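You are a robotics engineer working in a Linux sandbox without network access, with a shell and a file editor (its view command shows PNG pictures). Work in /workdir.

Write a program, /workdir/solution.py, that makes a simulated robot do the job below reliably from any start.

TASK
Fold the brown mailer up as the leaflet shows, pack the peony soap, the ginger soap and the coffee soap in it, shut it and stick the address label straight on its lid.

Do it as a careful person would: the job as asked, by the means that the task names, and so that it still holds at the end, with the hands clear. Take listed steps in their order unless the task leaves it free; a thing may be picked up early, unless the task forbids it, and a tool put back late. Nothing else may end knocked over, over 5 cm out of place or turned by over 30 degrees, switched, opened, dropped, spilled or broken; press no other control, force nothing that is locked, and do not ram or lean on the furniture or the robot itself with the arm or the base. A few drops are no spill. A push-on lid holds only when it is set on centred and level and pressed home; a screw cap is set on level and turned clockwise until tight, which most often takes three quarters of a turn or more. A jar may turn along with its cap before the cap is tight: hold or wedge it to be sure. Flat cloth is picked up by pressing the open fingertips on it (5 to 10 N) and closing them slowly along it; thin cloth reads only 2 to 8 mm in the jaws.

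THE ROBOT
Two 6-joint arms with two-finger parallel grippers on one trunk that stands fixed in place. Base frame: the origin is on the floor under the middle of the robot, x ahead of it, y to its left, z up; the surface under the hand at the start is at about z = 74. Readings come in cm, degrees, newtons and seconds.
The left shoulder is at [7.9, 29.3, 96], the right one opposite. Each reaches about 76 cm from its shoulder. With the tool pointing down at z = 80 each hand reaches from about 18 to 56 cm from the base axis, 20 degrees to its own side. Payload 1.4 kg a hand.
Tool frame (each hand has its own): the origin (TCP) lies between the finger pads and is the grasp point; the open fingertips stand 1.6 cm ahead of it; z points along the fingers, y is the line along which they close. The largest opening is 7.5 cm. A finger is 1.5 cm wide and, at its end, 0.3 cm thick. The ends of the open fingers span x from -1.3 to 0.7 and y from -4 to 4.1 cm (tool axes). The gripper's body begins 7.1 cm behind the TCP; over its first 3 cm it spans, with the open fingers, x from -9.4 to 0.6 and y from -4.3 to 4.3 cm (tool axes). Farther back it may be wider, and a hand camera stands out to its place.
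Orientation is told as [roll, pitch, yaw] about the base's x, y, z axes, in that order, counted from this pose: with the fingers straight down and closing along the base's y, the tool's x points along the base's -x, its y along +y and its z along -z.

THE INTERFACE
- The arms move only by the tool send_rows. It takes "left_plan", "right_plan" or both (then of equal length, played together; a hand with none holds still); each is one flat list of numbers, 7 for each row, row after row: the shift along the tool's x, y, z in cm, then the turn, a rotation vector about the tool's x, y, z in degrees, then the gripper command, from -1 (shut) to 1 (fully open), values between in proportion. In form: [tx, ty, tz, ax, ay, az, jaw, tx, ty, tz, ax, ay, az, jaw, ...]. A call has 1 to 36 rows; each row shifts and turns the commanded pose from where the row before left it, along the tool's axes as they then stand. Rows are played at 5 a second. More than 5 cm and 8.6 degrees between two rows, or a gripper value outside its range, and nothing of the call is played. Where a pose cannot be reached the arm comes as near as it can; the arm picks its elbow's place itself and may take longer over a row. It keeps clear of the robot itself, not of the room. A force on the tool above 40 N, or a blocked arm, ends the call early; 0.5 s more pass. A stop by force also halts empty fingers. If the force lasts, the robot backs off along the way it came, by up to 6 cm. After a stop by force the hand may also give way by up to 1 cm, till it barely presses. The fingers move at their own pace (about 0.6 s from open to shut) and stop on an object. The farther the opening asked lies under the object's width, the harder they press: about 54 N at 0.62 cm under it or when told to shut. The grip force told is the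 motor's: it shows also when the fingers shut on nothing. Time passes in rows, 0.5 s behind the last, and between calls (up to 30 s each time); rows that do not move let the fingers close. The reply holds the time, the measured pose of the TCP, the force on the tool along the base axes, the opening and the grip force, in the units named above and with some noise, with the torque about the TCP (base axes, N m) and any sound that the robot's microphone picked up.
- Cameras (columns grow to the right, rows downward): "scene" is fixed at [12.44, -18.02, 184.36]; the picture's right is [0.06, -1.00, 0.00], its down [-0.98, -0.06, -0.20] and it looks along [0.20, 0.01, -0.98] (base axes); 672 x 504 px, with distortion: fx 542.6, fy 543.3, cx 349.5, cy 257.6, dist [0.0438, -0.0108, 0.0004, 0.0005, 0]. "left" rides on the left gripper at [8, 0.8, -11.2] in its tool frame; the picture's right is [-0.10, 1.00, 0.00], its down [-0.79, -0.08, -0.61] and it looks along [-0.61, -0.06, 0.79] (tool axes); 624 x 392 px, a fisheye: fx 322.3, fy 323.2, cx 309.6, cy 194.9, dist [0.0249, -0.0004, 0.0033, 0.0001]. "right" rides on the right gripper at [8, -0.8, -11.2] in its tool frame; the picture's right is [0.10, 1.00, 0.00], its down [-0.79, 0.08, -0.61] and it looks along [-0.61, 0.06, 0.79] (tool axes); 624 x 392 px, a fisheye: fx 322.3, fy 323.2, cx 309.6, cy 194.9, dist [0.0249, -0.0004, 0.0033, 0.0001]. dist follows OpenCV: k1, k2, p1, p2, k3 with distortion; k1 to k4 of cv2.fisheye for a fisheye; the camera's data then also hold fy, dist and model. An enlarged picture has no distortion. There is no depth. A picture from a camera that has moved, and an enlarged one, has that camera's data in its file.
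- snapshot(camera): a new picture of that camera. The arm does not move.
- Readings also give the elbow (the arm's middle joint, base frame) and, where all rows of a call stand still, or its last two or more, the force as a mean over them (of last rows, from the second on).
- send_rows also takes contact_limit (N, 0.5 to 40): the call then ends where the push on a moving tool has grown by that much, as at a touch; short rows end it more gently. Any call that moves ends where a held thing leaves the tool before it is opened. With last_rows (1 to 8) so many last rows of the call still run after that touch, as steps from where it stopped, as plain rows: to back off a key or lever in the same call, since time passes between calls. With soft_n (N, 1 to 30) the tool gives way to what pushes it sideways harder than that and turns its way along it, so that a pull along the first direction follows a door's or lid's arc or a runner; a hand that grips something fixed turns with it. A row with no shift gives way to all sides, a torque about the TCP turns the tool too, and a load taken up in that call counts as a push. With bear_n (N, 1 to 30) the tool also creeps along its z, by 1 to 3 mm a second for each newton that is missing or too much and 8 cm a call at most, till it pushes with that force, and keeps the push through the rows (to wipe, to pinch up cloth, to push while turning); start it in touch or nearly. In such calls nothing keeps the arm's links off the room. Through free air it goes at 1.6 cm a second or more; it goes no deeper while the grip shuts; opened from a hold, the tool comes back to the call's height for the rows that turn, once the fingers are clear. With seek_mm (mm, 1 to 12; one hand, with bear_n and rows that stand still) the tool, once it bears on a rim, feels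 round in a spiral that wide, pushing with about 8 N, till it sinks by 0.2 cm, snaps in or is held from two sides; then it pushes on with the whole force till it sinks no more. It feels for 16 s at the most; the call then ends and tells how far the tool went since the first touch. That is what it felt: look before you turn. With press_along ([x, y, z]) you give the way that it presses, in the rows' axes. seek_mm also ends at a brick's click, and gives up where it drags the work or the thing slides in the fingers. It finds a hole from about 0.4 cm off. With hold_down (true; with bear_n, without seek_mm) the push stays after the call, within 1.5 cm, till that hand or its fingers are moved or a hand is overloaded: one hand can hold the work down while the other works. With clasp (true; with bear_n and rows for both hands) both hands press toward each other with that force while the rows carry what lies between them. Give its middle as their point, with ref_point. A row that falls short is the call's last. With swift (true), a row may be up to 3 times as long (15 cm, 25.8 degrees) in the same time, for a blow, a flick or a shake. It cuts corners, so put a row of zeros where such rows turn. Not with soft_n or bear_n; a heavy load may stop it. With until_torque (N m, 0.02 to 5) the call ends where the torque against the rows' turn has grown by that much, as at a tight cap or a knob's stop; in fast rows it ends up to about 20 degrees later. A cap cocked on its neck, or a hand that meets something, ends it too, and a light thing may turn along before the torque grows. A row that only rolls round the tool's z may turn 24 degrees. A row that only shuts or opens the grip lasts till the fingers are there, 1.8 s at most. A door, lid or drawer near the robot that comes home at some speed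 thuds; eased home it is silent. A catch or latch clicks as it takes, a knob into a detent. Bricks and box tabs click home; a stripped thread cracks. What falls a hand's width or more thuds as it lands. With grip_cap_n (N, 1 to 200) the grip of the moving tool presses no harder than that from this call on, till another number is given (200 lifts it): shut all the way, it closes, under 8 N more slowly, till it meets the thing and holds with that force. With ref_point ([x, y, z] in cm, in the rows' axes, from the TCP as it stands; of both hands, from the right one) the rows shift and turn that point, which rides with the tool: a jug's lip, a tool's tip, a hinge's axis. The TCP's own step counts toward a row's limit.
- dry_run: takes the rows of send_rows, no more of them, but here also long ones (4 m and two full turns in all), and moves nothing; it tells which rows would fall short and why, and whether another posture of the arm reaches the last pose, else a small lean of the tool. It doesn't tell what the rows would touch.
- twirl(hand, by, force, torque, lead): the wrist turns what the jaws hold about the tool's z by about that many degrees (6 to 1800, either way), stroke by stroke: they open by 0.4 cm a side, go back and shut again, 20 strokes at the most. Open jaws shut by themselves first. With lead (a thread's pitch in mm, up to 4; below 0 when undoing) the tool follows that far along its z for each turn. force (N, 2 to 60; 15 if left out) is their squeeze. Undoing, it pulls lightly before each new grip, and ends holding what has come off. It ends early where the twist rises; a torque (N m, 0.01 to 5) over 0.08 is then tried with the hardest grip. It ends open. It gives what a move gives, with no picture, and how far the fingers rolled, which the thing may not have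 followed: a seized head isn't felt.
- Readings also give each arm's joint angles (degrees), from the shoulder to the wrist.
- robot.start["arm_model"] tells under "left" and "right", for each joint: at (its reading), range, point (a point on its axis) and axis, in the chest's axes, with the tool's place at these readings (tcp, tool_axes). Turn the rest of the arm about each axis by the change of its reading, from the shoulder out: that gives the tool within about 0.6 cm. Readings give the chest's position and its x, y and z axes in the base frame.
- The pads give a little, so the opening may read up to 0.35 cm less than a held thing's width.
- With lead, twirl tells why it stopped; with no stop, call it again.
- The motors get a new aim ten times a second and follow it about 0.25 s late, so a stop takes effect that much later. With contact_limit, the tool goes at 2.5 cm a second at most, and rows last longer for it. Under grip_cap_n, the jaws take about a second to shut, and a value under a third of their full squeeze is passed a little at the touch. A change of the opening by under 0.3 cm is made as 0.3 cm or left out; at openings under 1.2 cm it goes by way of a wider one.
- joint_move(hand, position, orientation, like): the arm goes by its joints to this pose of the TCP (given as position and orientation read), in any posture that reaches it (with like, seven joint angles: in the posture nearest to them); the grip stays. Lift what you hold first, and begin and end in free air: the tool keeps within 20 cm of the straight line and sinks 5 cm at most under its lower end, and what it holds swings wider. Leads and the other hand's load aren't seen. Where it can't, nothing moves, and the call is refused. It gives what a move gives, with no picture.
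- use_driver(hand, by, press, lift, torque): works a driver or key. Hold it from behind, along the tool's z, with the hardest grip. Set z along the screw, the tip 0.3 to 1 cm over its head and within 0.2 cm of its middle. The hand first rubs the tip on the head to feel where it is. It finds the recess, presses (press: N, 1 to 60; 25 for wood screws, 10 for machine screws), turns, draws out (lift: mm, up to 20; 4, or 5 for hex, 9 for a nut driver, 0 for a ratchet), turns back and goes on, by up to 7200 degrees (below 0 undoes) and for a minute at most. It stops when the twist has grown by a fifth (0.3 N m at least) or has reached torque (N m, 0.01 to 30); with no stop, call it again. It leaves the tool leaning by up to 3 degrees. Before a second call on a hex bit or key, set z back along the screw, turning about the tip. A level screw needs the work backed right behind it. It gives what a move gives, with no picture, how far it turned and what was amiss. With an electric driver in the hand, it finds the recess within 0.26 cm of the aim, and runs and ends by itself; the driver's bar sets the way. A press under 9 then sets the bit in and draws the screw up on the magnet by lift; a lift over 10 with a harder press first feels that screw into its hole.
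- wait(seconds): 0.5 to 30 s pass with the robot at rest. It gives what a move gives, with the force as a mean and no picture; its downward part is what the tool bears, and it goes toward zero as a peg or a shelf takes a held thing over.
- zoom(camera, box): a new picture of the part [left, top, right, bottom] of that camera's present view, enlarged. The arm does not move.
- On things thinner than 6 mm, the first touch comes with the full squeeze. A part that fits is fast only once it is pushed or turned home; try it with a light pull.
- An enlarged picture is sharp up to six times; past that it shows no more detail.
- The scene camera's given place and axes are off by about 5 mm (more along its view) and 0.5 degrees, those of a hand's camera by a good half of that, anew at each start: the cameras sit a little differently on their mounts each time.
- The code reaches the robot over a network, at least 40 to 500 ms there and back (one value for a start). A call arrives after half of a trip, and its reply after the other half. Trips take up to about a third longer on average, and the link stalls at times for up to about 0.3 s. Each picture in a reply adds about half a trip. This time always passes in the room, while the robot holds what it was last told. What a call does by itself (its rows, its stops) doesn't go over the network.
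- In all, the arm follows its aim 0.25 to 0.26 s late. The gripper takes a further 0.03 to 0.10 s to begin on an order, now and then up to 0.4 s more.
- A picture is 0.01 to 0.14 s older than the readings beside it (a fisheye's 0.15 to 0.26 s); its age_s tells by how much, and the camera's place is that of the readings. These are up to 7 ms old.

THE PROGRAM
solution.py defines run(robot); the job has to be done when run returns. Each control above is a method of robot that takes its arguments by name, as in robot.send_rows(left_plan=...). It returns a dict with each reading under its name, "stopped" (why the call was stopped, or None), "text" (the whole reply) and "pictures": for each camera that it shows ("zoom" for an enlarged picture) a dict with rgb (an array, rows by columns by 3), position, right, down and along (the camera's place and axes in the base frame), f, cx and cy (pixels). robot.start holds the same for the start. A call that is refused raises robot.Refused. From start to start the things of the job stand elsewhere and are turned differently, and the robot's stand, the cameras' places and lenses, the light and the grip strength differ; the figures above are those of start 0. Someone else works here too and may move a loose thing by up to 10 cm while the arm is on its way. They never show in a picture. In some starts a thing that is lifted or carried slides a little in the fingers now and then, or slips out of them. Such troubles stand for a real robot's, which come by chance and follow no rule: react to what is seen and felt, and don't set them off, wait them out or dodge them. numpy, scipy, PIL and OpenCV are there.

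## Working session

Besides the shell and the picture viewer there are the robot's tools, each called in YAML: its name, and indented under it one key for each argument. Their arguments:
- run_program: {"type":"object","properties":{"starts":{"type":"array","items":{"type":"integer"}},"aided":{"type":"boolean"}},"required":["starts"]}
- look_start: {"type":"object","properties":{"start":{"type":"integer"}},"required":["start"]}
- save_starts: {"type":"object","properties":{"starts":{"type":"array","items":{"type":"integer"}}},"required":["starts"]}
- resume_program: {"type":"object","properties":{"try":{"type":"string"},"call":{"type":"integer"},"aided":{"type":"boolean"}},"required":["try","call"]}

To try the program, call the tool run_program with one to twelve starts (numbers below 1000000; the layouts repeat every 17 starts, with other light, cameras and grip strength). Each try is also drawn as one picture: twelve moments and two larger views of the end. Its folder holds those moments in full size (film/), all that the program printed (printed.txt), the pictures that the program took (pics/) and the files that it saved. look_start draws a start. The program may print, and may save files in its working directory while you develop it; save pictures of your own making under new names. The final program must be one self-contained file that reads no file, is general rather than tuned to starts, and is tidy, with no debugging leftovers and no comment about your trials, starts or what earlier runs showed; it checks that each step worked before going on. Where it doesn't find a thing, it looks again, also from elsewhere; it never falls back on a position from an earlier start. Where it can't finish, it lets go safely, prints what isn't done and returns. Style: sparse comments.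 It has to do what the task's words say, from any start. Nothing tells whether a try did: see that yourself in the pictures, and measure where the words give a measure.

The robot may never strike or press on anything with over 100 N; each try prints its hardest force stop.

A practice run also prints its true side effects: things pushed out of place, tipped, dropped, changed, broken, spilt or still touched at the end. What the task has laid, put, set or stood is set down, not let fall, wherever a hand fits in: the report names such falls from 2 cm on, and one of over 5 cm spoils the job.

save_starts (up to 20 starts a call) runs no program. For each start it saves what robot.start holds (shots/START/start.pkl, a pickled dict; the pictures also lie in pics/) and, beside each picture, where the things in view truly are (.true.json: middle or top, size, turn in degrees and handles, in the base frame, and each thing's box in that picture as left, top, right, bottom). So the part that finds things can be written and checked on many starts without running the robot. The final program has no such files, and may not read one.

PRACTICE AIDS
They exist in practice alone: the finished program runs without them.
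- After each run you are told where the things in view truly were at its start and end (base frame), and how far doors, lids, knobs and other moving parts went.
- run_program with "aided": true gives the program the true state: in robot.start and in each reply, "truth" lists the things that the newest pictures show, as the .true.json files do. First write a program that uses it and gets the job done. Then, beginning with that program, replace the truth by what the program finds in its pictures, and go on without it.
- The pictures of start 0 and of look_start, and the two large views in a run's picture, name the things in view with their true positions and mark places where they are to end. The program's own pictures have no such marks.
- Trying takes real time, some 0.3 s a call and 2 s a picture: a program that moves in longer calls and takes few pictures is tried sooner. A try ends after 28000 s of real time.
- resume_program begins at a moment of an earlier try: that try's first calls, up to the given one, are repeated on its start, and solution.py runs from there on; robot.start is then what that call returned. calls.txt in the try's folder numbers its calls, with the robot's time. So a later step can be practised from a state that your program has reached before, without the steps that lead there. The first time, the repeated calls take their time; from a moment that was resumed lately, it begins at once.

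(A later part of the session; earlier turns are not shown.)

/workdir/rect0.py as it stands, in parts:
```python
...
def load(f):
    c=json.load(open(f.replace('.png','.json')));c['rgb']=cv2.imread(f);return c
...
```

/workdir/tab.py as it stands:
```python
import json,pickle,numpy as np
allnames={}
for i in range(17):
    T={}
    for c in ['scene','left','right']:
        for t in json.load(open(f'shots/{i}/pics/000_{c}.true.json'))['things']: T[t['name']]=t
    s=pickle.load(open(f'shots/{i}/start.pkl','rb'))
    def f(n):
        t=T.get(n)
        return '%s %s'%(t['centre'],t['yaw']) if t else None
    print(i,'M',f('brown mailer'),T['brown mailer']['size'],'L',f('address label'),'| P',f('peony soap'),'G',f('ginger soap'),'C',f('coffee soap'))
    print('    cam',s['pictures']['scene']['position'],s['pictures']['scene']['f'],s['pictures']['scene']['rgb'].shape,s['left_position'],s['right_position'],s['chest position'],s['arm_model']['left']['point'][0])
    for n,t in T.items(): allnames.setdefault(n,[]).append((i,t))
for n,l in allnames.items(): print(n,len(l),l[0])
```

View /workdir/pics/blank.png

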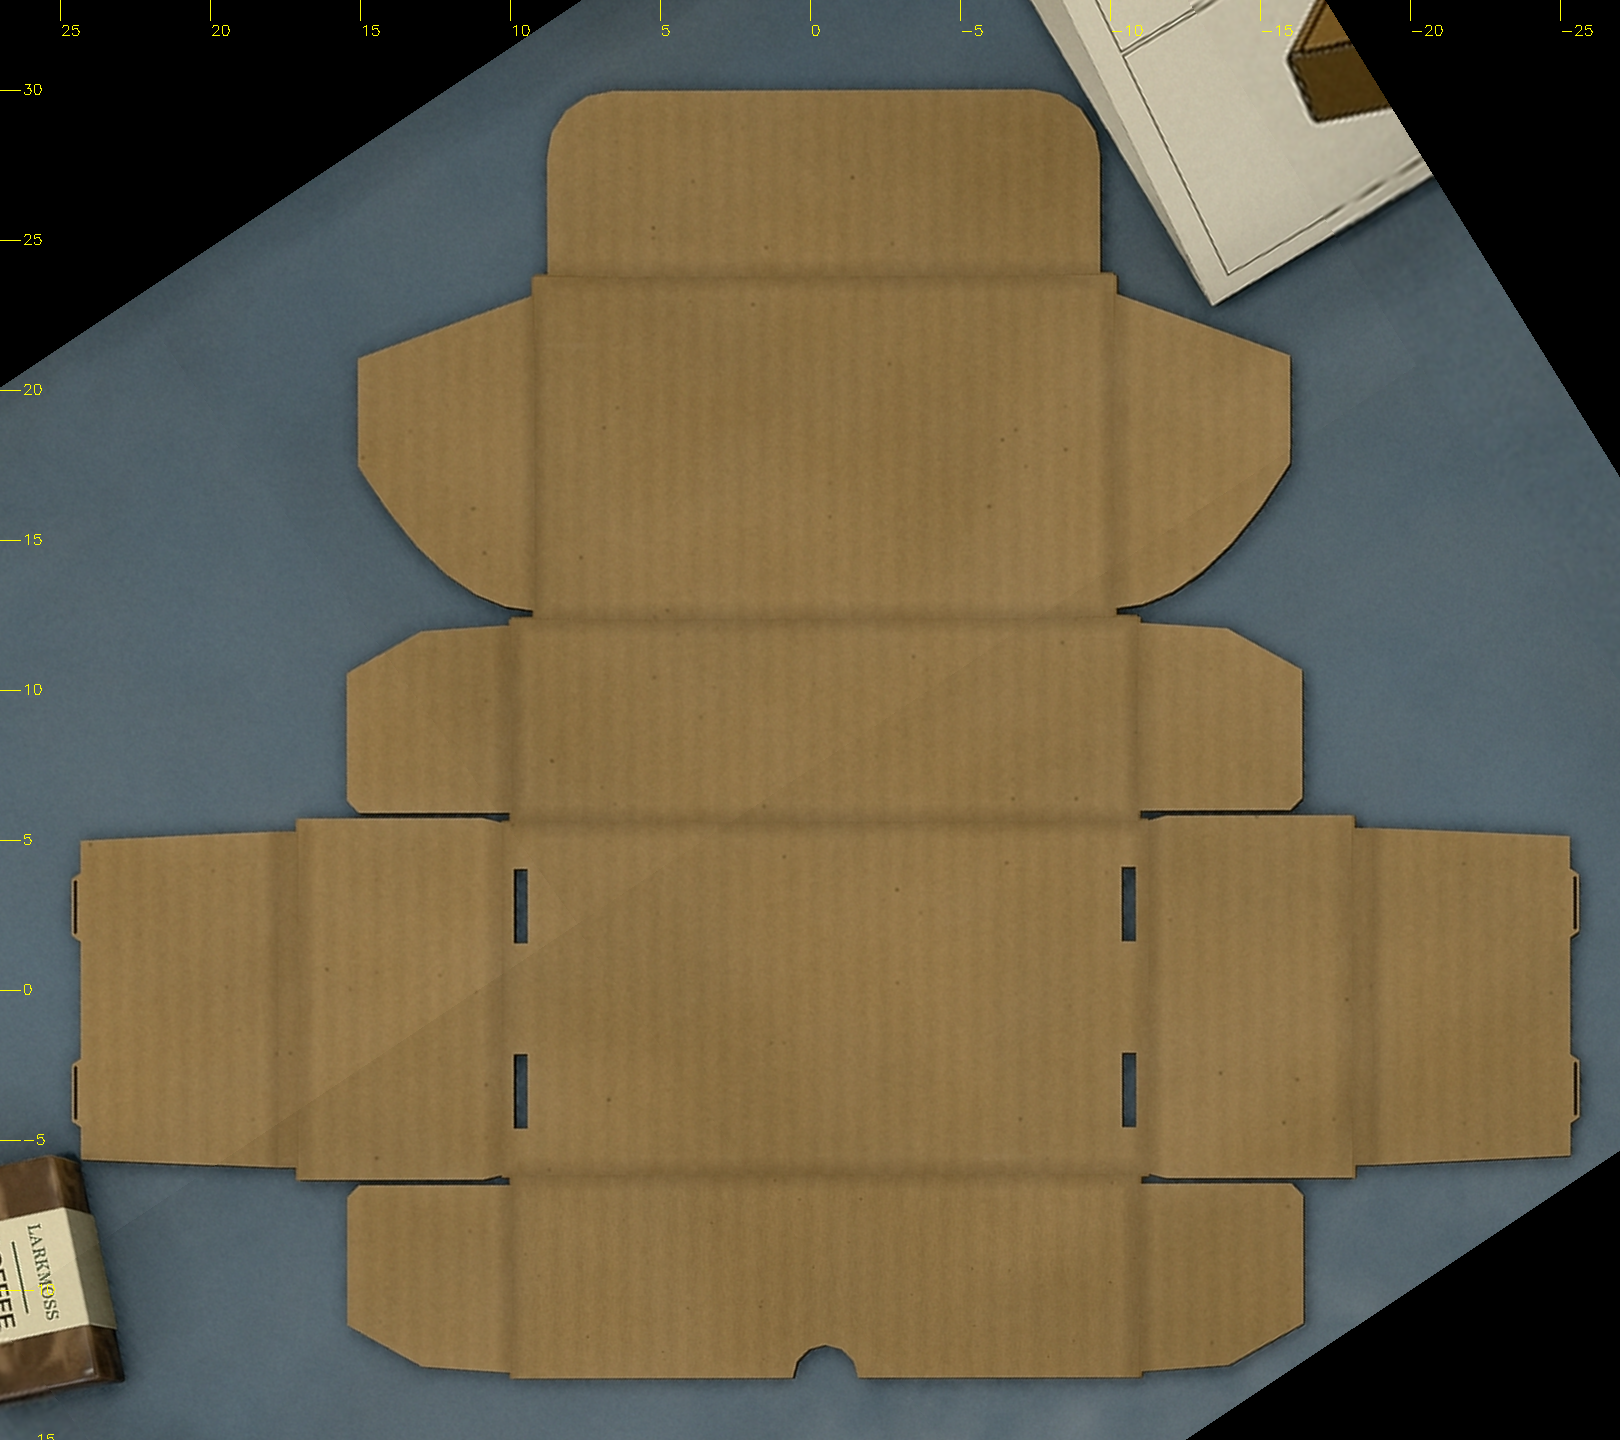

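View /workdir/pics/grip.png

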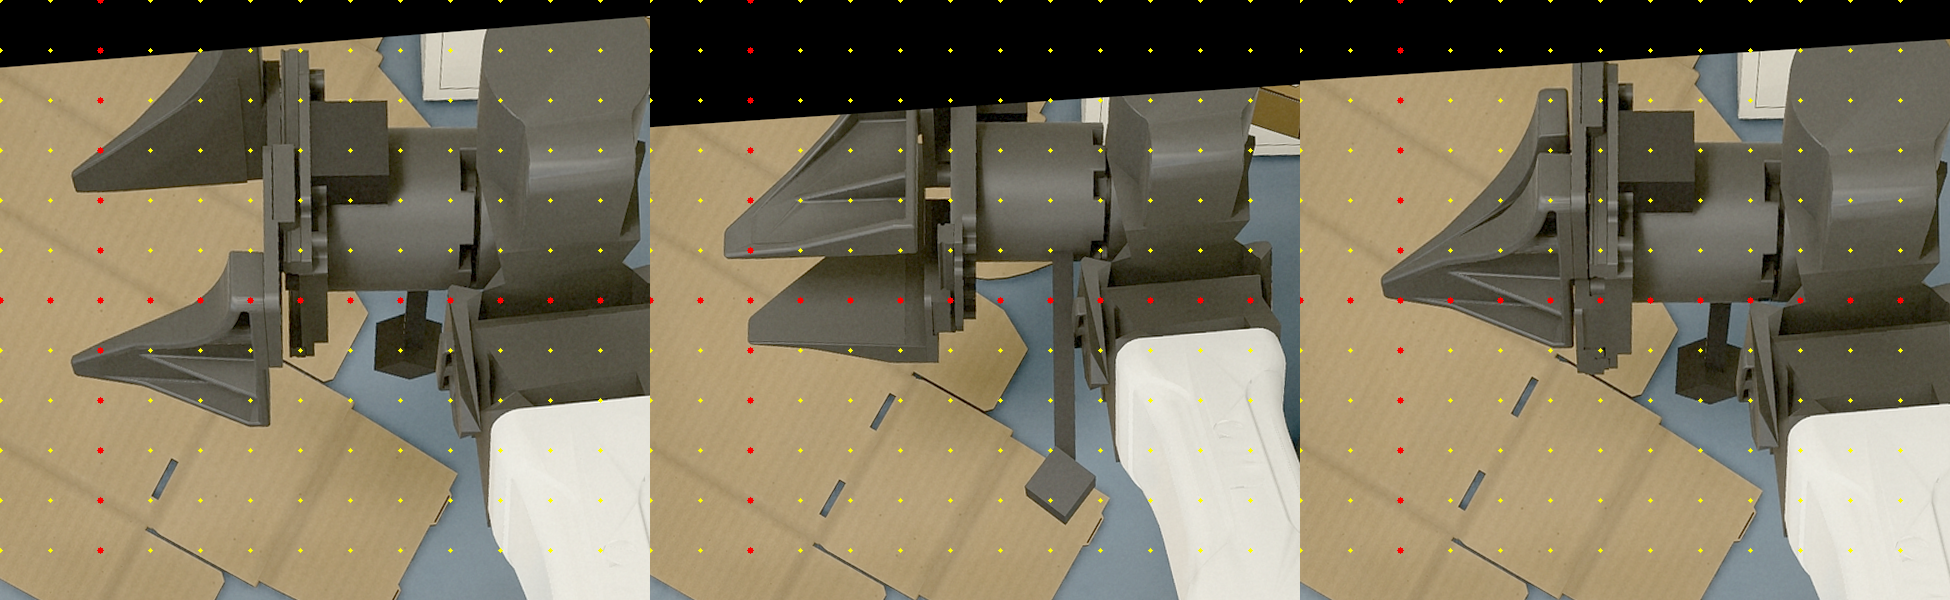

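```bash
cd /workdir; python3 -c "
import importlib
for m in ['matplotlib','numba','skimage','sklearn','torch','cv2','scipy','numpy']:
    try: print(m,importlib.import_module(m).__version__)
    except Exception as e: print(m,'no')
"; which gcc cc g++
cat > src/a_geom.py <<'E'
import numpy as np
import cv2
from scipy import ndimage, optimize
from scipy.spatial.transform import Rotation

HANDS = ("left", "right")
SIDE = {"left": 1.0, "right": -1.0}
TOOL_DOWN = np.diag([-1.0, 1.0, -1.0])
EX, EY, EZ = np.eye(3)


class Failed(Exception):
    pass


def vec(*a):
    return np.array(a, float)


def unit(v):
    v = np.asarray(v, float)
    return v / np.linalg.norm(v)


def sin(a):
    return np.sin(np.radians(a))


def cos(a):
    return np.cos(np.radians(a))


def wrap(a, period=360.0):
    return (a + period / 2) % period - period / 2


def rot(axis, angle):
    return cv2.Rodrigues(unit(axis) * np.radians(angle))[0]


def rotvec(R):
    return Rotation.from_matrix(R).as_rotvec(degrees=True)


def from_rotvec(v):
    return cv2.Rodrigues(np.radians(np.asarray(v, float)))[0]


def pose(p=(0, 0, 0), R=None):
    T = np.eye(4)
    T[:3, 3] = p
    if R is not None:
        T[:3, :3] = R
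    return T


def inv(T):
    return pose(-T[:3, :3].T @ T[:3, 3], T[:3, :3].T)


def apply(T, P):
    return np.asarray(P, float) @ T[:3, :3].T + T[:3, 3]


def turn_about(point, axis, angle):
    R = rot(axis, angle)
    return pose(point - R @ np.asarray(point, float), R)


def shifted(T, d):
    return pose(T[:3, 3] + d, T[:3, :3])


def blend(A, B, s):
    R = A[:3, :3] @ from_rotvec(s * rotvec(A[:3, :3].T @ B[:3, :3]))
    return pose((1 - s) * A[:3, 3] + s * B[:3, 3], R)


def gap(A, B):
    return np.linalg.norm(A[:3, 3] - B[:3, 3]), np.linalg.norm(rotvec(A[:3, :3].T @ B[:3, :3]))


def heading(T):
    return np.degrees(np.arctan2(T[1, 0], T[0, 0]))
E
cat > src/b_robot.py <<'E'


class Kinematics:
    """Closed-form inverse kinematics of one arm, from the robot's own arm model."""

    def __init__(self, model, chest):
        keep = [0, 1, 3, 4, 5, 6]
        self.q0 = np.array(model["at"])[keep]
        self.range = np.array(model["range"])[keep]
        self.point = np.array(model["point"])[keep] + chest
        self.axis = np.array([unit(model["axis"][i]) for i in keep])
        u, _, v = np.linalg.svd(np.array(model["tool_axes"]).T)
        self.tool0 = pose(np.array(model["tcp"]) + chest, u @ v)
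        p, a = self.point, self.axis
        wrist = p[4] + a[4] * ((p[5] - p[4]) @ a[4])
        self.wrist_in_tool = apply(inv(self.tool0), wrist)
        self.radial0 = np.cross(a[1], EZ)
        flat = [vec((x - p[0]) @ self.radial0, x[2]) for x in (p[1], p[2], p[3], wrist)]
        self.shoulder = flat[0]
        links = np.diff(flat, axis=0)
        self.length = np.linalg.norm(links, axis=1)
        self.slope0 = np.degrees(np.arctan2(links[:, 1], links[:, 0]))

    def frames(self, q):
        T, out = np.eye(4), []
        for p, a, d in zip(self.point, self.axis, q - self.q0):
            T = T @ turn_about(p, a, d)
            out.append(T)
        return out

    def solve(self, T):
        w = apply(T, self.wrist_in_tool) - self.point[0] * (1, 1, 0)
        radial = unit(w * (1, 1, 0))
        z = T[:3, 2]
        slope3 = np.degrees(np.arctan2(z[2], z @ radial))
        d = vec(w @ radial, w[2]) - self.length[2] * vec(cos(slope3), sin(slope3)) - self.shoulder
        a, b, c = self.length[0], self.length[1], np.linalg.norm(d)
        slack = a + b - c
        c = min(c, a + b - 1e-6)
        line = np.degrees(np.arctan2(d[1], d[0]))
        slope1 = line + np.degrees(np.arccos(np.clip((a * a + c * c - b * b) / (2 * a * c), -1, 1)))
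        slope2 = line - np.degrees(np.arccos(np.clip((b * b + c * c - a * a) / (2 * b * c), -1, 1)))
        sink = wrap(self.slope0 - (slope1, slope2, slope3))
        swing = np.degrees(np.arctan2(np.cross(self.radial0, radial)[2], self.radial0 @ radial))
        q = self.q0 + (swing * self.axis[0][2], sink[0], sink[1] - sink[0], wrap(sink[2] - sink[1]), 0, 0)
        for j, k in ((4, 2), (5, 0)):
            F = self.frames(q)[-1]
            n, have, want = F[:3, :3] @ self.axis[j], (F @ self.tool0)[:3, k], T[:3, k]
            q[j] += np.degrees(np.arctan2(n @ np.cross(have, want), have @ want - (have @ n) * (want @ n)))
        q[5] = wrap(q[5])
        return q, slack

    def margin(self, T):
        """Degrees to the nearest joint limit; below zero the pose is out of reach."""
        q, slack = self.solve(T)
        return min(np.min(q - self.range[:, 0]), np.min(self.range[:, 1] - q), 10 * (slack - 0.5))


def read_pose(reply, hand):
    R = Rotation.from_euler("xyz", reply[hand + "_orientation"], degrees=True).as_matrix()
    return pose(reply[hand + "_position"], R @ TOOL_DOWN)


class Arms:
    """Keeps track of the commanded poses and turns paths into rows."""

    def __init__(self, robot):
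        self.robot = robot
        self.reply = robot.start
        chest = np.array(robot.start["chest position"])
        self.kin = {h: Kinematics(robot.start["arm_model"][h], chest) for h in HANDS}
        self.aim = {h: self.at(h) for h in HANDS}
        self.jaw = {h: 1.0 for h in HANDS}

    def at(self, hand):
        return read_pose(self.reply, hand)

    def force(self, hand):
        return np.array(self.reply[hand + "_wrist_force"])

    def width(self, hand):
        return self.reply[hand + "_width"]

    def send(self, paths, jaws=None, **options):
        """Plays one row per pose. Returns False where the call ended early."""
        count = max(len(p) for p in paths.values())
        paths = {h: list(p) + [p[-1]] * (count - len(p)) for h, p in paths.items()}
        self.jaw.update(jaws or {})
        for i in range(0, count, 36):
            plans = {}
            for h, path in paths.items():
                rows = []
                for T in path[i:i + 36]:
                    step = inv(self.aim[h]) @ T
                    rows += [*step[:3, 3], *rotvec(step[:3, :3]), self.jaw[h]]
                    self.aim[h] = T
                plans[h + "_plan"] = [round(float(x), 4) for x in rows]
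            self.reply = self.robot.send_rows(**plans, **options)
            if self.reply["stopped"] or "out of reach" in self.reply["text"]:
                for h in paths:
                    self.aim[h] = self.at(h)
                return False
        return True

    def move(self, speed=20.0, spin=40.0, jaws=None, rest=0, options=None, **goals):
        """Moves the hands through their lists of poses, leg by leg in step."""
        goals = {h: g if isinstance(g, list) else [g] for h, g in goals.items()}
        last = {h: self.aim[h] for h in goals}
        paths = {h: [] for h in goals}
        for k in range(max(len(g) for g in goals.values())):
            nxt = {h: g[min(k, len(g) - 1)] for h, g in goals.items()}
            far = np.max([gap(last[h], nxt[h]) for h in goals], axis=0)
            n = int(max(1, np.ceil(5 * far[0] / speed - 0.01), np.ceil(5 * far[1] / spin - 0.01)))
            for h in goals:
                paths[h] += [blend(last[h], nxt[h], (i + 1) / n) for i in range(n)]
            last = nxt
        return self.send({h: p + p[-1:] * rest for h, p in paths.items()}, jaws, **(options or {}))

    def grip(self, hand, opening, **options):
        jaw = float(np.clip(opening / 3.75 - 1, -1, 1))
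        self.send({hand: [self.aim[hand]]}, {hand: jaw}, **options)
        return self.width(hand)
E
cat > dev.py <<'E'
# development helpers (not part of the final program)
import pickle, time as _time, json as _json
np.set_printoptions(precision=2, suppress=True, linewidth=200)
SHORT={'left front ear':'lfe','right front ear':'rfe','left back ear':'lbe','right back ear':'rbe','left outer wall':'lo','right outer wall':'ro','left wall top':'lt','right wall top':'rt','left inner wall':'li','right inner wall':'ri','front wall':'F','back wall':'B','lid':'L','tuck flap':'T','left lid wing':'lw','right lid wing':'rw'}
def truth_of(reply):
    return {t['name']:t for t in reply.get('truth',[]) or []}
def angles_of(reply):
    return {SHORT[n[13:]]:round(t['now']) for n,t in truth_of(reply).items() if n[13:] in SHORT and 'now' in t}
def true_box(reply):
    t=truth_of(reply).get('brown mailer')
    return pose([*t['centre'][:2],74.0],rot(EZ,t['yaw']+90))
def state(A,tag,B=None,hands=HANDS):
    r=A.reply;out=[f"{tag} t={r.get('time')}"]
    if r.get('stopped'): out.append('STOP '+str(r['stopped']))
    for h in hands:
        T=A.at(h);f=A.force(h);aim=A.aim[h]
        if B is not None: T=inv(B)@T;f=B[:3,:3].T@f;aim=inv(B)@aim
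        out.append(f"{h[0]} {T[:3,3]} d{aim[:3,3]-T[:3,3]} f{f.round(1)} w{A.width(h)}")
    t=truth_of(r).get('brown mailer')
    if t: out.append(f"M{t['centre']} {t['yaw']} {t['tilt']}")
    out.append(' '.join(f'{k}{v}' for k,v in sorted(angles_of(r).items()) if v))
    for l in r.get('text','').split('\n'):
        if not l.startswith(('time','left_','right_','chest','left joints','right joints')) and l.strip(): out.append('|'+l[:200])
    print(' '.join(out),flush=True)
def shot(A,B,cam='scene',size=25):
    if cam!='scene': return A.robot.snapshot(camera=cam)
    c=A.scene
    d=apply(B,[3,0,5])-c['position'];z=d@c['along'];u=c['cx']+c['f']*(d@c['right'])/z;v=c['cy']+c['f']*(d@c['down'])/z
    w=c['f']*size/z
    return A.robot.zoom(camera='scene',box=[int(max(0,u-w)),int(max(0,v-.75*w)),int(min(672,u+w)),int(min(504,v+.75*w))])
E
cat > build.sh <<'E'
#!/bin/bash
# build.sh exp/file.py : concatenates the sources, dev helpers and an experiment into solution.py
cd /workdir; cat src/[a-y]_*.py dev.py "$@" > solution.py; python3 -m py_compile solution.py
E
chmod +x build.sh
cat > off.py <<'E'
import glob,pickle
for _f in sorted(glob.glob('/workdir/src/[a-y]_*.py'))+['/workdir/dev.py']: exec(compile(open(_f).read(),_f,'exec'))
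class FakeRobot:
    def __init__(s,i): s.start=pickle.load(open(f'/workdir/shots/{i}/start.pkl','rb'))
E
python3 - <<'E'
exec(open('/workdir/off.py').read())
A=Arms(FakeRobot(0))
k=A.kin['right']
print(k.length,k.shoulder,k.wrist_in_tool,k.slope0)
print(k.solve(read_pose({'right_position':[26.84, -40.44, 103.32],'right_orientation':[-1.0, -1.4, -0.7]},'right')),'want -22.3, -0.1, 0.0, 92.3, 86.2, 90.4, -21.7')
print(A.kin['left'].solve(read_pose({'left_position':[27.73, 39.3, 98.69],'left_orientation':[0.6, -0.1, 1.3]},'left')),'want [-19.5, 0.9, 0.0, 102.1, 76.7, 90.5, -18.2]')
for h in HANDS:
  k=A.kin[h]
  for i in range(4):
    q=np.random.uniform([-30,0,40,0,40,-100],[60,60,120,80,140,100]);T=k.frames(q)[-1]@k.tool0
    print(q,k.solve(T)[0]-q)
k=A.kin['left']
for yaw in [0,-45,-90,90]:
  print('yaw',yaw)
  for y in [25,10,0,-10]:
    print(y,[int(k.margin(pose([x,y,76],rot(EZ,yaw)@TOOL_DOWN))) for x in range(15,70,5)])
E
```

```text
matplotlib no
numba no
skimage no
sklearn no
torch no
cv2 4.12.0
scipy 1.16.1
numpy 2.3.5
[26.4  25.22  7.4 ] [ 2.   95.99] [ -4.4   -0.   -16.63] [ 76.16   5.64 -89.5 ]
(array([-22.32,  -0.19,  92.38,  86.14,  90.42, -21.6 ]), np.float64(11.67633612327144)) want -22.3, -0.1, 0.0, 92.3, 86.2, 90.4, -21.7
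(array([-19.49,   0.93, 102.05,  76.74,  90.54, -18.19]), np.float64(14.578477343453706)) want [-19.5, 0.9, 0.0, 102.1, 76.7, 90.5, -18.2]
[ 43.04   7.71 102.8   41.48  97.12  84.58] [-0.    0.   -0.    0.01 -0.    0.  ]
[-13.88  51.72  81.06  29.85  45.42  85.33] [-0.    0.   -0.01  0.01 -0.   -0.01]
[ 46.11  32.46 116.3   17.14 116.45 -61.41] [-0.    0.   -0.    0.01 -0.    0.  ]
[ 15.96  15.52  79.94  65.17  69.79 -72.13] [-0.    0.   -0.    0.01 -0.   -0.  ]
[ 43.96   5.92  60.75  31.67 135.74  91.95] [-0.   -0.    0.01 -0.01 -0.   -0.  ]
[41.99 50.54 83.   79.84 41.69 23.5 ] [-0. -0.  0. -0.  0.  0.]
[-22.92   2.88  70.    70.45  89.4   19.23] [-0.01  0.   -0.   -0.   -0.   -0.  ]
[54.05 29.61 56.35 73.38 86.93 79.15] [-0.   -0.01  0.01 -0.01 -0.   -0.  ]
yaw 0
25 [10, 20, 32, 44, 57, 51, 42, 32, -6, -56, -105]
10 [32, 40, 49, 56, 50, 43, 34, 6, -40, -87, -134]
0 [52, 56, 52, 47, 40, 32, 2, -39, -82, -126, -171]
-10 [45, 42, 37, 31, 8, -24, -60, -97, -137, -177, -219]
yaw -45
25 [10, 20, 31, 43, 56, 52, 44, 34, 2, -46, -96]
10 [37, 44, 52, 55, 49, 42, 33, 4, -40, -86, -132]
0 [55, 53, 49, 44, 38, 29, -5, -45, -87, -130, -173]
-10 [40, 37, 32, 20, -7, -38, -72, -108, -146, -185, -225]
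yaw -90
25 [7, 15, 25, 36, 45, 43, 41, 40, 28, -18, -67]
10 [37, 42, 50, 57, 52, 46, 38, 26, -17, -62, -108]
0 [55, 53, 50, 46, 40, 33, 9, -28, -68, -110, -152]
-10 [39, 37, 33, 24, 0, -29, -61, -95, -131, -168, -208]
yaw 90
25 [0, 9, 20, 26, 26, 27, 27, 27, 27, -10, -60]
10 [-32, -20, -11, -5, 0, 3, 6, 8, 10, -32, -80]
0 [-42, -33, -25, -18, -13, -8, -5, -2, -22, -67, -112]
-10 [-47, -40, -33, -28, -22, -18, -14, -35, -75, -116, -158]which: no gcc in (/usr/local/sbin:/usr/local/bin:/usr/sbin:/usr/bin:/sbin:/bin)
which: no cc in (/usr/local/sbin:/usr/local/bin:/usr/sbin:/usr/bin:/sbin:/bin)
which: no g++ in (/usr/local/sbin:/usr/local/bin:/usr/sbin:/usr/bin:/sbin:/bin)
```

```bash
cd /workdir; cat > exp/e1.py <<'E'
def tip(B,p,yaw=0,lean=0,toward=0):
    R=rot(rot(EZ,toward)@-EY,lean)@rot(EZ,yaw)@TOOL_DOWN
    return B@pose(np.asarray(p,float)-1.6*R[:,2],R)
def run(robot):
    A=Arms(robot);A.scene=robot.start['pictures']['scene'];B=true_box(robot.start)
    S=lambda t:state(A,t,B)
    A.move(left=tip(B,[0,28,6],0,35,-90),right=tip(B,[0,-6,6],30),jaws={'left':-1,'right':-1});S('hover')
    shot(A,B);robot.snapshot(camera='left');robot.snapshot(camera='right')
    for z in [1.5,1,.5,0,-.5,-1,-1.5]:
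        A.move(left=tip(B,[0,28,max(z,-.5)],0,35,-90),right=tip(B,[0,-6,z],30),speed=8,rest=2);S(f'z{z}')
    shot(A,B)
    for y in [26,25,24.5,24]:
        A.move(left=tip(B,[0,y,-.3],0,35,-90),speed=4);S(f'y{y}')
    robot.snapshot(camera='left')
    for a in [3,6,10,15,20,30,40]:
        A.move(left=tip(B,[0,10.8+13*cos(a),13*sin(a)-.3],0,35,-90),speed=4);S(f'a{a}')
        if a in(10,30): shot(A,B)
    robot.snapshot(camera='left')
    A.move(left=tip(B,[0,30,12],0,35,-90));S('off')
    shot(A,B);A.reply=robot.wait(seconds=2);S('end')
E
./build.sh exp/e1.py
```

```text
(no output)
```

run_program:
  starts: [16]
  aided: true

```text
start 16: the program ran to its end; ended at 25 s after 30 calls; force stops 0; side effects: parcel is still touched; picture: runs/005_start16/film.png
truly, at the start (base frame, cm): brown mailer middle [30.5, -0.2, 74.1], turned -80.0 degrees; peony soap middle [24.8, 36.3, 75.0], turned 98.0 degrees; brown mailer inside top [30.9, -0.2, 74.3], turned -80.0 degrees; ginger soap middle [34.5, 35.4, 75.0], turned 77.0 degrees; coffee soap middle [53.5, 26.9, 75.0], turned 57.0 degrees; address label middle [43.5, -31.3, 81.6], turned -95.0 degrees; brown mailer front wall middle [21.3, -1.8, 74.1], turned to 0.0 degrees (shut 90.0, open 0.0); brown mailer right front ear middle [23.7, -14.7, 74.1], turned to -0.0 degrees (shut 90.0, open 0.0); brown mailer right outer wall middle [32.9, -14.3, 74.1], turned to -0.0 degrees (shut 90.0, open 0.0); brown mailer left inner wall middle [26.8, 21.1, 74.1], turned to 0.0 degrees (shut 90.0, open 0.0); brown mailer back wall middle [39.7, 1.4, 74.1], turned to -0.0 degrees (shut 90.0, open 0.0); brown mailer left wall top middle [27.4, 17.5, 74.1], turned to 0.0 degrees (shut 90.0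, open 0.0); brown mailer right wall top middle [33.5, -17.9, 74.1], turned to 0.0 degrees (shut 90.0, open 0.0); brown mailer left outer wall middle [28.1, 13.8, 74.1], turned to -0.0 degrees (shut 90.0, open 0.0); brown mailer left front ear middle [19.2, 11.2, 74.1], turned to -0.0 degrees (shut 90.0, open 0.0); brown mailer left back ear middle [37.3, 14.3, 74.1], turned to 0.0 degrees (shut 90.0, open 0.0)
truly, at the end (base frame, cm): brown mailer middle [30.5, -0.2, 74.1], turned -80.0 degrees; peony soap middle [24.8, 36.3, 75.0], turned 98.0 degrees; brown mailer inside top [30.9, -0.2, 74.3], turned -80.0 degrees; ginger soap middle [34.5, 35.4, 75.0], turned 77.0 degrees; coffee soap middle [53.5, 26.9, 75.0], turned 57.0 degrees; address label middle [43.5, -31.3, 81.6], turned -95.0 degrees; brown mailer right outer wall middle [32.9, -14.3, 74.1], turned to 0.0 degrees (shut 90.0, open 0.0); brown mailer back wall middle [39.7, 1.4, 74.1], turned to 0.0 degrees (shut 90.0, open 0.0); brown mailer front wall middle [21.3, -1.8, 74.1], turned to 0.0 degrees (shut 90.0, open 0.0); brown mailer right back ear middle [41.7, -11.6, 74.1], turned to 0.0 degrees (shut 90.0, open 0.0); brown mailer right front ear middle [23.7, -14.7, 74.1], turned to 0.0 degrees (shut 90.0, open 0.0); brown mailer right wall top middle [33.5, -17.9, 74.2], turned to -0.0 degrees (shut 90.0, open 0.0); brown mailer left inner wall middle [26.8, 21.1, 74.2], turned to -0.0 degrees (shut 90.0, open 0.0); brown mailer right inner wall middle [34.2, -21.6, 74.2], turned to -0.0 degrees (shut 90.0, open 0.0); brown mailer left wall top middle [27.4, 17.5, 74.2], turned to -0.0 degrees (shut 90.0, open 0.0); brown mailer lid middle [48.7, 2.9, 74.2], turned to -0.0 degrees (shut 90.0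, open 0.0)
truly, parts that move: brown mailer front wall turns from 90 (shut) to 0 (open) degrees: 0 at the start, 0 to 0 on the way, 0 at the end; brown mailer right front ear turns from 90 (shut) to 0 (open) degrees: -0 at the start, -0 to -0 on the way, 0 at the end; brown mailer right outer wall turns from 90 (shut) to 0 (open) degrees: -0 at the start, -0 to -0 on the way, 0 at the end; brown mailer left inner wall turns from 90 (shut) to 0 (open) degrees: 0 at the start, 0 to 0 on the way, -0 at the end; brown mailer back wall turns from 90 (shut) to 0 (open) degrees: -0 at the start, -0 to -0 on the way, 0 at the end; brown mailer left wall top turns from 90 (shut) to 0 (open) degrees: 0 at the start, 0 to 0 on the way, -0 at the end; brown mailer right wall top turns from 90 (shut) to 0 (open) degrees: 0 at the start, 0 to 0 on the way, -0 at the end; brown mailer left outer wall turns from 90 (shut) to 0 (open) degrees: -0 at the start, -0 to -0 on the way, 0 at the end
91] d[0. 0. 0.] f[-2.9  0.4 10.6] w0.0 M[30.5, -0.2, 74.1] -80.0 0  |left hand out of reach, approached as far as the arm can: row 1 (row 1: the arm would meet the robot's body; short by 0.8 cm and 0.0 degrees)
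y24 t=11.9 l [ 0.22 29.26  4.6 ] d[0. 0. 0.] f[-0.5 -0.   3.2] w0.0 r [ 0.05 -5.87  1.91] d[0. 0. 0.] f[-3.4 -0.7 10.6] w0.0 M[30.5, -0.2, 74.1] -80.0 0  |left hand out of reach, approached as far as the arm can: row 1 (row 1: the arm would meet the robot's body; short by 0.7 cm and 0.0 degrees)
a3 t=12.9 l [ 0.22 29.26  4.6 ] d[0. 0. 0.] f[0.8 0.6 2.8] w0.0 r [ 0.05 -5.87  1.91] d[0. 0. 0.] f[-3.7 -0.9 10.3] w0.0 M[30.5, -0.2, 74.1] -80.0 0  |left hand out of reach, approached as far as the arm can: row 1 (row 1: the arm would meet the robot's body; short by 0.8 cm and 0.0 degrees)
a6 t=13.7 l [ 0.21 29.26  4.59] d[0. 0. 0.] f[1.5 0.8 2.1] w0.0 r [ 0.05 -5.87  1.91] d[0. 0. 0.] f[-3.5  0.2 10.2] w0.0 M[30.5, -0.2, 74.1] -80.0 0  |left hand out of reach, approached as far as the arm can: row 1 (row 1: the arm would meet the robot's body; short by 0.8 cm and 0.0 degrees)
a10 t=14.6 l [ 0.21 29.25  4.59] d[0. 0. 0.] f[-0.6 -0.1  3.6] w0.0 r [ 0.05 -5.87  1.91] d[0. 0. 0.] f[-3.  -0.7 10.5] w0.0 M[30.5, -0.2, 74.1] -80.0 0  |left hand out of reach, approached as far as the arm can: row 1 (row 1: the arm would meet the robot's body; short by 0.7 cm and 0.0 degrees)
a15 t=15.6 l [ 0.2  29.26  4.59] d[0. 0. 0.] f[ 0.2 -1.3  3. ] w0.0 r [ 0.05 -5.87  1.91] d[0. 0. 0.] f[-3.4 -1.  10.4] w0.0 M[30.5, -0.2, 74.1] -80.0 0  |left hand out of reach, approached as far as the arm can: row 1 (row 1: the arm would meet the robot's body; short by 0.7 cm and 0.0 degrees)
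a20 t=17.6 l [-0.32 24.09  5.  ] d[ 0.32 -0.16  0.46] f[ 4.9  2.3 -2.6] w0.0 r [ 0.05 -5.87  1.91] d[0. 0. 0.] f[-3.1 -1.  10.3] w0.0 M[30.5, -0.2, 74.1] -80.0 0 
a30 t=18.8 l [-0.06 23.19  6.76] d[ 0.06 -0.22  0.75] f[ 2.   1.2 -3.6] w0.0 r [ 0.05 -5.87  1.91] d[0. 0. 0.] f[-2.6 -0.7 11.8] w0.0 M[30.5, -0.2, 74.1] -80.0 0 
a40 t=20.2 l [-0.59 21.97  8.49] d[ 0.59 -0.29  0.88] f[-1.2  1.3 -4. ] w0.0 r [ 0.05 -5.87  1.91] d[0. 0. 0.] f[-4.1  0.4  9.7] w0.0 M[30.5, -0.2, 74.1] -80.0 0 
off t=21.6 l [ 0.52 30.55 12.62] d[-0.52  0.36  0.69] f[-2.3 -1.7 -1. ] w0.0 r [ 0.05 -5.87  1.91] d[0. 0. 0.] f[-2.6 -1.5  9.8] w0.0 M[30.5, -0.2, 74.1] -80.0 0 
end t=24.4 l [-0.27 30.61 12.88] d[0.27 0.31 0.43] f[-2.6 -2.9 -1.3] w0.0 r [ 0.05 -5.87  1.91] d[0. 0. 0.] f[-2.  -0.3 10.7] w0.0 M[30.5, -0.2, 74.1] -80.0 0
```

```bash
cd /workdir; cut -c1-330 runs/005_start16/printed.txt | head -9; python3 -c "
from PIL import Image
print(Image.open('runs/005_start16/film.png').size, Image.open('runs/005_start16/film/00_0s.png').size)"
```

```text
hover t=1.6 l [-0.78 29.44  7.81] d[ 0.78 -0.52 -0.5 ] f[0.4 0.7 1.2] w0.0 r [-0.39 -5.72  8.51] d[ 0.39 -0.28 -0.91] f[0.1 1.6 1.6] w0.0 M[30.5, -0.2, 74.1] -80.0 0 
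z1.5 t=3.4 l [ 0.18 29.26  4.65] d[0. 0. 0.] f[-0.2 -0.9  3.4] w0.0 r [-0.02 -5.63  4.09] d[0. 0. 0.] f[-0.   2.2  2.9] w0.0 M[30.5, -0.2, 74.1] -80.0 0  |left hand out of reach, approached as far as the arm can: row 3 (row 3: the arm would meet the robot's body; short by 1.5 cm and 0.0 degrees)
z1 t=4.3 l [ 0.29 29.27  4.61] d[0. 0. 0.] f[0.3 0.  3.2] w0.0 r [ 0.15 -5.62  3.31] d[0. 0. 0.] f[-0.7  0.8  3.3] w0.0 M[30.5, -0.2, 74.1] -80.0 0  |left hand out of reach, approached as far as the arm can: row 1 (row 1: the arm would meet the robot's body; short by 1.2 cm and 0.0 degrees)
z0.5 t=5.1 l [ 0.29 29.27  4.61] d[0. 0. 0.] f[0.5 0.3 2.8] w0.0 r [ 0.13 -5.76  2.76] d[0. 0. 0.] f[0.5 0.7 3.3] w0.0 M[30.5, -0.2, 74.1] -80.0 0  |left hand out of reach, approached as far as the arm can: row 1 (row 1: the arm would meet the robot's body; short by 1.4 cm and 1.0 degrees)
z0 t=5.9 l [ 0.28 29.27  4.6 ] d[0. 0. 0.] f[-0.6 -0.8  2. ] w0.0 r [-0.01 -5.91  2.29] d[0. 0. 0.] f[-1.2  0.4  2.5] w0.0 M[30.5, -0.2, 74.1] -80.0 0  |left hand out of reach, approached as far as the arm can: row 1 (row 1: the arm would meet the robot's body; short by 1.1 cm and 0.0 degrees)
z-0.5 t=6.8 l [ 0.27 29.27  4.6 ] d[0. 0. 0.] f[0.9 0.5 3.4] w0.0 r [ 0.06 -5.88  1.98] d[0. 0. 0.] f[-0.5  1.6  3.3] w0.0 M[30.5, -0.2, 74.1] -80.0 0  |left hand out of reach, approached as far as the arm can: row 1 (row 1: the arm would meet the robot's body; short by 1.3 cm and 0.0 degrees)
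z-1 t=7.6 l [ 0.27 29.27  4.6 ] d[0. 0. 0.] f[0.7 0.2 2.2] w0.0 r [ 0.06 -5.88  1.95] d[0. 0. 0.] f[-1.8  0.3  7. ] w0.0 M[30.5, -0.2, 74.1] -80.0 0  |left hand out of reach, approached as far as the arm can: row 1 (row 1: the arm would meet the robot's body; short by 1.3 cm and 0.0 degrees)
z-1.5 t=8.4 l [ 0.25 29.26  4.6 ] d[0. 0. 0.] f[1.1 0.6 4.2] w0.0 r [ 0.05 -5.87  1.91] d[0. 0. 0.] f[-2.2 -0.   9.6] w0.0 M[30.5, -0.2, 74.1] -80.0 0  |left hand out of reach, approached as far as the arm can: row 1 (row 1: the arm would meet the robot's body; short by 1.2 cm and 0.0 degrees)
y26 t=9.4 l [ 0.25 29.26  4.6 ] d[0. 0. 0.] f[-0.5  0.8  3.4] w0.0 r [ 0.05 -5.87  1.91] d[0. 0. 0.] f[-3.5 -1.5 10.7] w0.0 M[30.5, -0.2, 74.1] -80.0 0  |left hand out of reach, approached as far as the arm can: row 1 (row 1: the arm would meet the robot's body; short by 0.7 cm and 0.0 degrees)
(1280, 1000) (640, 400)
```

View /workdir/runs/005_start16/film.png

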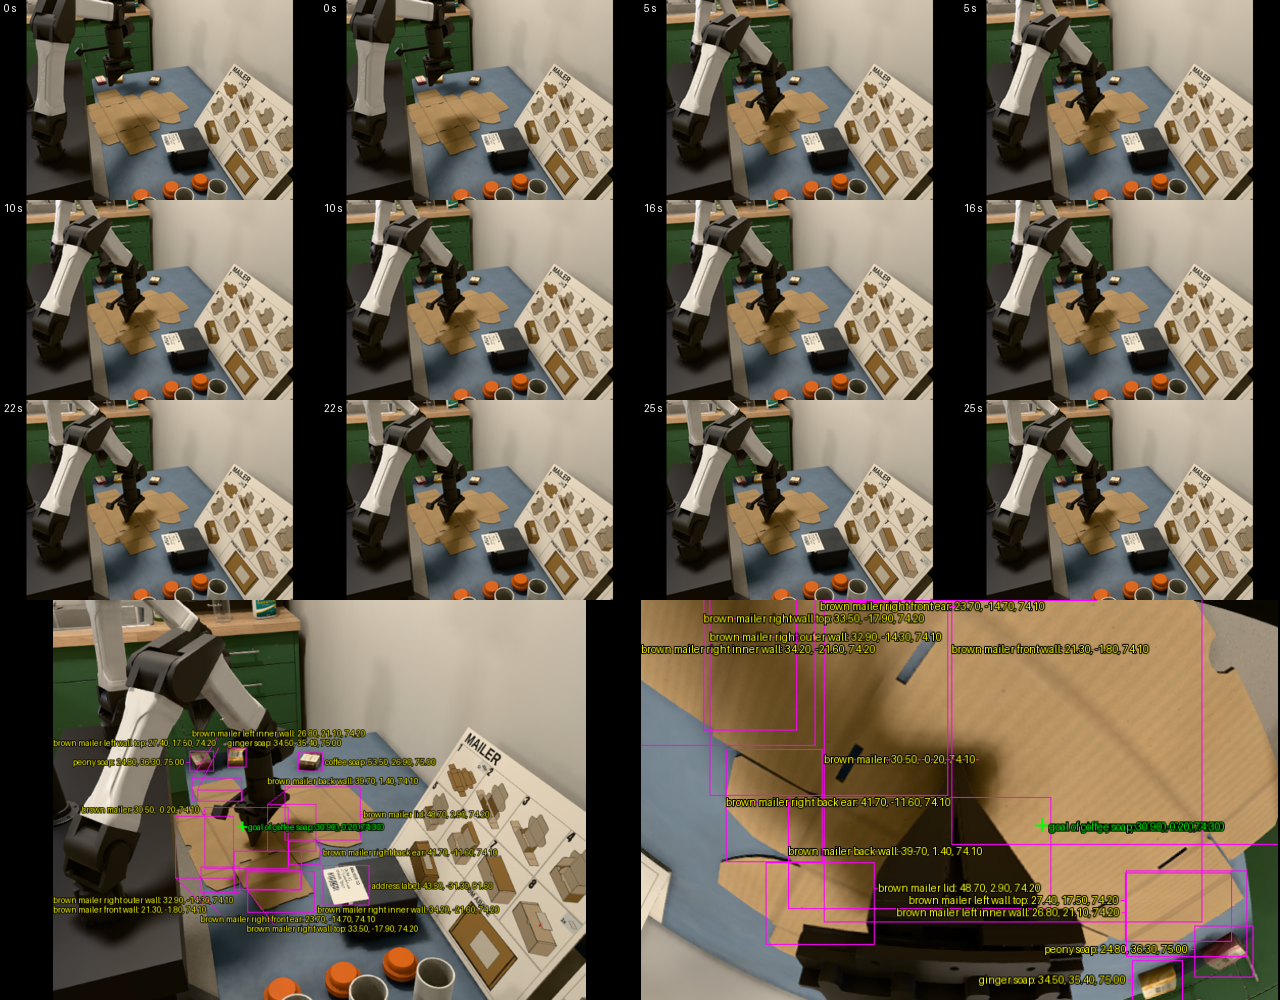

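run_program:
  starts: [7]
  aided: true

```text
start 7: the program ran to its end; ended at 39 s after 30 calls; force stops 0; side effects: parcel is still touched; picture: runs/006_start7/film.png
truly, at the start (base frame, cm): brown mailer middle [41.6, 1.4, 74.1], turned -86.0 degrees; peony soap middle [32.1, 31.6, 75.0], turned -152.0 degrees; brown mailer inside top [42.0, 1.4, 74.3], turned -86.0 degrees; ginger soap middle [64.1, 34.7, 75.0], turned 90.0 degrees; coffee soap middle [45.1, 31.7, 75.0], turned -13.0 degrees; address label middle [32.9, -31.5, 81.6], turned -106.0 degrees; foot bung middle [34.0, -45.5, 75.7], turned -90.0 degrees; label feeder middle [38.0, -32.9, 77.7], turned -106.0 degrees; mould pipe middle [34.0, -55.0, 79.5], turned 0.0 degrees; brown mailer left inner wall middle [40.0, 23.0, 74.1], turned to 0.0 degrees (shut 90.0, open 0.0); brown mailer left wall top middle [40.2, 19.3, 74.1], turned to 0.0 degrees (shut 90.0, open 0.0); foot bung middle [43.5, -45.5, 75.7], turned -90.0 degrees; mould pipe middle [43.5, -55.0, 79.5], turned 0.0 degrees; brown mailer left front ear middle [31.5, 13.8, 74.1], turned to -0.0 degrees (shut 90.0, open 0.0); brown mailer left outer wall middle [40.5, 15.6, 74.1], turned to -0.0 degrees (shut 90.0, open 0.0); brown mailer left back ear middle [49.7, 15.2, 74.1], turned to 0.0 degrees (shut 90.0, open 0.0)
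truly, at the end (base frame, cm): brown mailer middle [41.6, 1.4, 74.1], turned -86.0 degrees; peony soap middle [32.1, 31.6, 75.0], turned -152.0 degrees; brown mailer inside top [42.0, 1.4, 74.3], turned -86.0 degrees; ginger soap middle [64.1, 34.7, 75.0], turned 90.0 degrees; coffee soap middle [45.1, 31.3, 75.0], turned -12.0 degrees; address label middle [32.9, -31.5, 81.6], turned -106.0 degrees; brown mailer right outer wall middle [42.6, -12.8, 74.1], turned to 0.0 degrees (shut 90.0, open 0.0); brown mailer back wall middle [50.9, 2.1, 74.1], turned to 0.0 degrees (shut 90.0, open 0.0); brown mailer front wall middle [32.3, 0.7, 74.2], turned to 0.0 degrees (shut 90.0, open 0.0); brown mailer right back ear middle [51.7, -11.0, 74.1], turned to 0.0 degrees (shut 90.0, open 0.0); brown mailer right front ear middle [33.4, -12.4, 74.2], turned to 0.0 degrees (shut 90.0, open 0.0); brown mailer right wall top middle [42.9, -16.6, 74.2], turned to -0.0 degrees (shut 90.0, open 0.0); brown mailer left inner wall middle [40.0, 23.0, 74.2], turned to -0.0 degrees (shut 90.0, open 0.0); brown mailer right inner wall middle [43.2, -20.2, 74.2], turned to -0.0 degrees (shut 90.0, open 0.0); brown mailer left wall top middle [40.2, 19.3, 74.2], turned to -0.0 degrees (shut 90.0, open 0.0); brown mailer lid middle [60.0, 2.8, 74.2], turned to -0.0 degrees (shut 90.0, open 0.0)
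truly, parts that move: brown mailer left inner wall turns from 90 (shut) to 0 (open) degrees: 0 at the start, 0 to 0 on the way, -0 at the end; brown mailer left wall top turns from 90 (shut) to 0 (open) degrees: 0 at the start, 0 to 0 on the way, -0 at the end; brown mailer left front ear turns from 90 (shut) to 0 (open) degrees: -0 at the start, -0 to -0 on the way, -0 at the end; brown mailer left outer wall turns from 90 (shut) to 0 (open) degrees: -0 at the start, -0 to -0 on the way, 0 at the end; brown mailer left back ear turns from 90 (shut) to 0 (open) degrees: 0 at the start, 0 to 0 on the way, 0 at the end; brown mailer right outer wall turns from 90 (shut) to 0 (open) degrees: -0 at the start, -0 to -0 on the way, 0 at the end; brown mailer back wall turns from 90 (shut) to 0 (open) degrees: -0 at the start, -0 to -0 on the way, 0 at the end; brown mailer front wall turns from 90 (shut) to 0 (open) degrees: 0 at the start, 0 to 0 on the way, 0 at the end
.66] f[-2.1 -1.8  7.7] w0.0 r [ 0.52 -5.58  2.07] d[-0.52 -0.42 -1.47] f[-0.3 -0.9  5.3] w0.0 M[41.6, 1.4, 74.1] -86.0 0 
z-1.5 t=16.0 l [ 0.42 28.65  2.46] d[-0.42  0.27 -1.65] f[-1.3 -0.8  6.8] w0.0 r [ 0.51 -5.58  2.04] d[-0.51 -0.42 -1.94] f[-1.  -0.6  6.7] w0.0 M[41.6, 1.4, 74.1] -86.0 0 
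y26 t=18.3 l [ 0.11 26.99  1.98] d[-0.11 -0.07 -0.97] f[2.1 2.5 4.4] w0.0 r [ 0.52 -5.58  2.04] d[-0.52 -0.42 -1.94] f[-1.5 -2.8  7.1] w0.0 M[41.6, 1.4, 74.1] -86.0 0 
y25 t=19.6 l [ 0.4  26.1   1.61] d[-0.4  -0.18 -0.6 ] f[1.9 0.9 1.8] w0.0 r [ 0.51 -5.58  2.04] d[-0.51 -0.42 -1.94] f[-1.  -0.2  6.8] w0.0 M[41.6, 1.4, 74.1] -86.0 0 
y24.5 t=20.8 l [ 0.38 25.75  1.5 ] d[-0.38 -0.33 -0.49] f[2.2 3.  2.1] w0.0 r [ 0.51 -5.59  2.04] d[-0.51 -0.41 -1.94] f[-1.2 -1.1  6.6] w0.0 M[41.6, 1.4, 74.1] -86.0 0 
y24 t=21.9 l [ 0.39 25.72  1.49] d[-0.39 -0.8  -0.48] f[5.1 5.4 1.5] w0.0 r [ 0.52 -5.59  2.04] d[-0.52 -0.41 -1.94] f[-0.6 -1.5  5.9] w0.0 M[41.6, 1.4, 74.1] -86.0 0 
a3 t=23.7 l [ 0.41 25.66  1.53] d[-0.41 -0.96  0.16] f[5.5 7.  1.3] w0.0 r [ 0.52 -5.59  2.04] d[-0.52 -0.41 -1.94] f[-1.9 -1.3  7. ] w0.0 M[41.6, 1.4, 74.1] -86.0 0 
a6 t=24.8 l [ 0.32 25.66  1.6 ] d[-0.32 -1.01  0.77] f[ 5.6  5.1 -4. ] w0.0 r [ 0.51 -5.59  2.04] d[-0.51 -0.41 -1.94] f[-0.4 -0.5  8. ] w0.0 M[41.6, 1.4, 74.1] -86.0 0 
a10 t=26.1 l [ 0.17 25.1   2.29] d[-0.17 -0.58  0.98] f[ 5.7  2.5 -4.4] w0.0 r [ 0.51 -5.59  2.04] d[-0.51 -0.41 -1.94] f[-0.8 -1.6  7.4] w0.0 M[41.6, 1.4, 74.1] -86.0 0 
a15 t=28.1 l [ 0.16 24.86  3.32] d[-0.16 -0.58  1.06] f[ 5.3  2.  -3.3] w0.0 r [ 0.51 -5.59  2.04] d[-0.51 -0.41 -1.94] f[-0.6 -0.2  7.9] w0.0 M[41.6, 1.4, 74.1] -86.0 0 
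a20 t=29.5 l [ 0.06 24.5   4.46] d[-0.06 -0.56  1.  ] f[ 4.6  1.8 -3.4] w0.0 r [ 0.51 -5.59  2.04] d[-0.51 -0.41 -1.94] f[-1.4 -1.4  5.9] w0.0 M[41.6, 1.4, 74.1] -86.0 0 
a30 t=31.0 l [-0.06 23.51  6.47] d[ 0.06 -0.54  1.04] f[ 4.1  1.6 -2.9] w0.0 r [ 0.51 -5.59  2.04] d[-0.51 -0.41 -1.94] f[-1.2 -0.2  7.3] w0.0 M[41.6, 1.4, 74.1] -86.0 0 
a40 t=33.3 l [-0.32 22.18  8.14] d[ 0.32 -0.5   1.23] f[ 1.2  1.4 -4.1] w0.0 r [ 0.51 -5.59  2.04] d[-0.51 -0.41 -1.94] f[-1.1 -0.9  6.3] w0.0 M[41.6, 1.4, 74.1] -86.0 0 
off t=35.4 l [ 0.45 30.67 12.48] d[-0.45  0.24  0.83] f[-0.8 -0.7 -2.1] w0.0 r [ 0.51 -5.59  2.04] d[-0.51 -0.41 -1.94] f[-0.6 -1.1  6.4] w0.0 M[41.6, 1.4, 74.1] -86.0 0 
end t=39.0 l [-0.26 30.76 12.77] d[0.26 0.15 0.54] f[-2.1 -1.5 -2.3] w0.0 r [ 0.51 -5.59  2.04] d[-0.51 -0.41 -1.94] f[-1.2 -0.7  6.7] w0.0 M[41.6, 1.4, 74.1] -86.0 0
```

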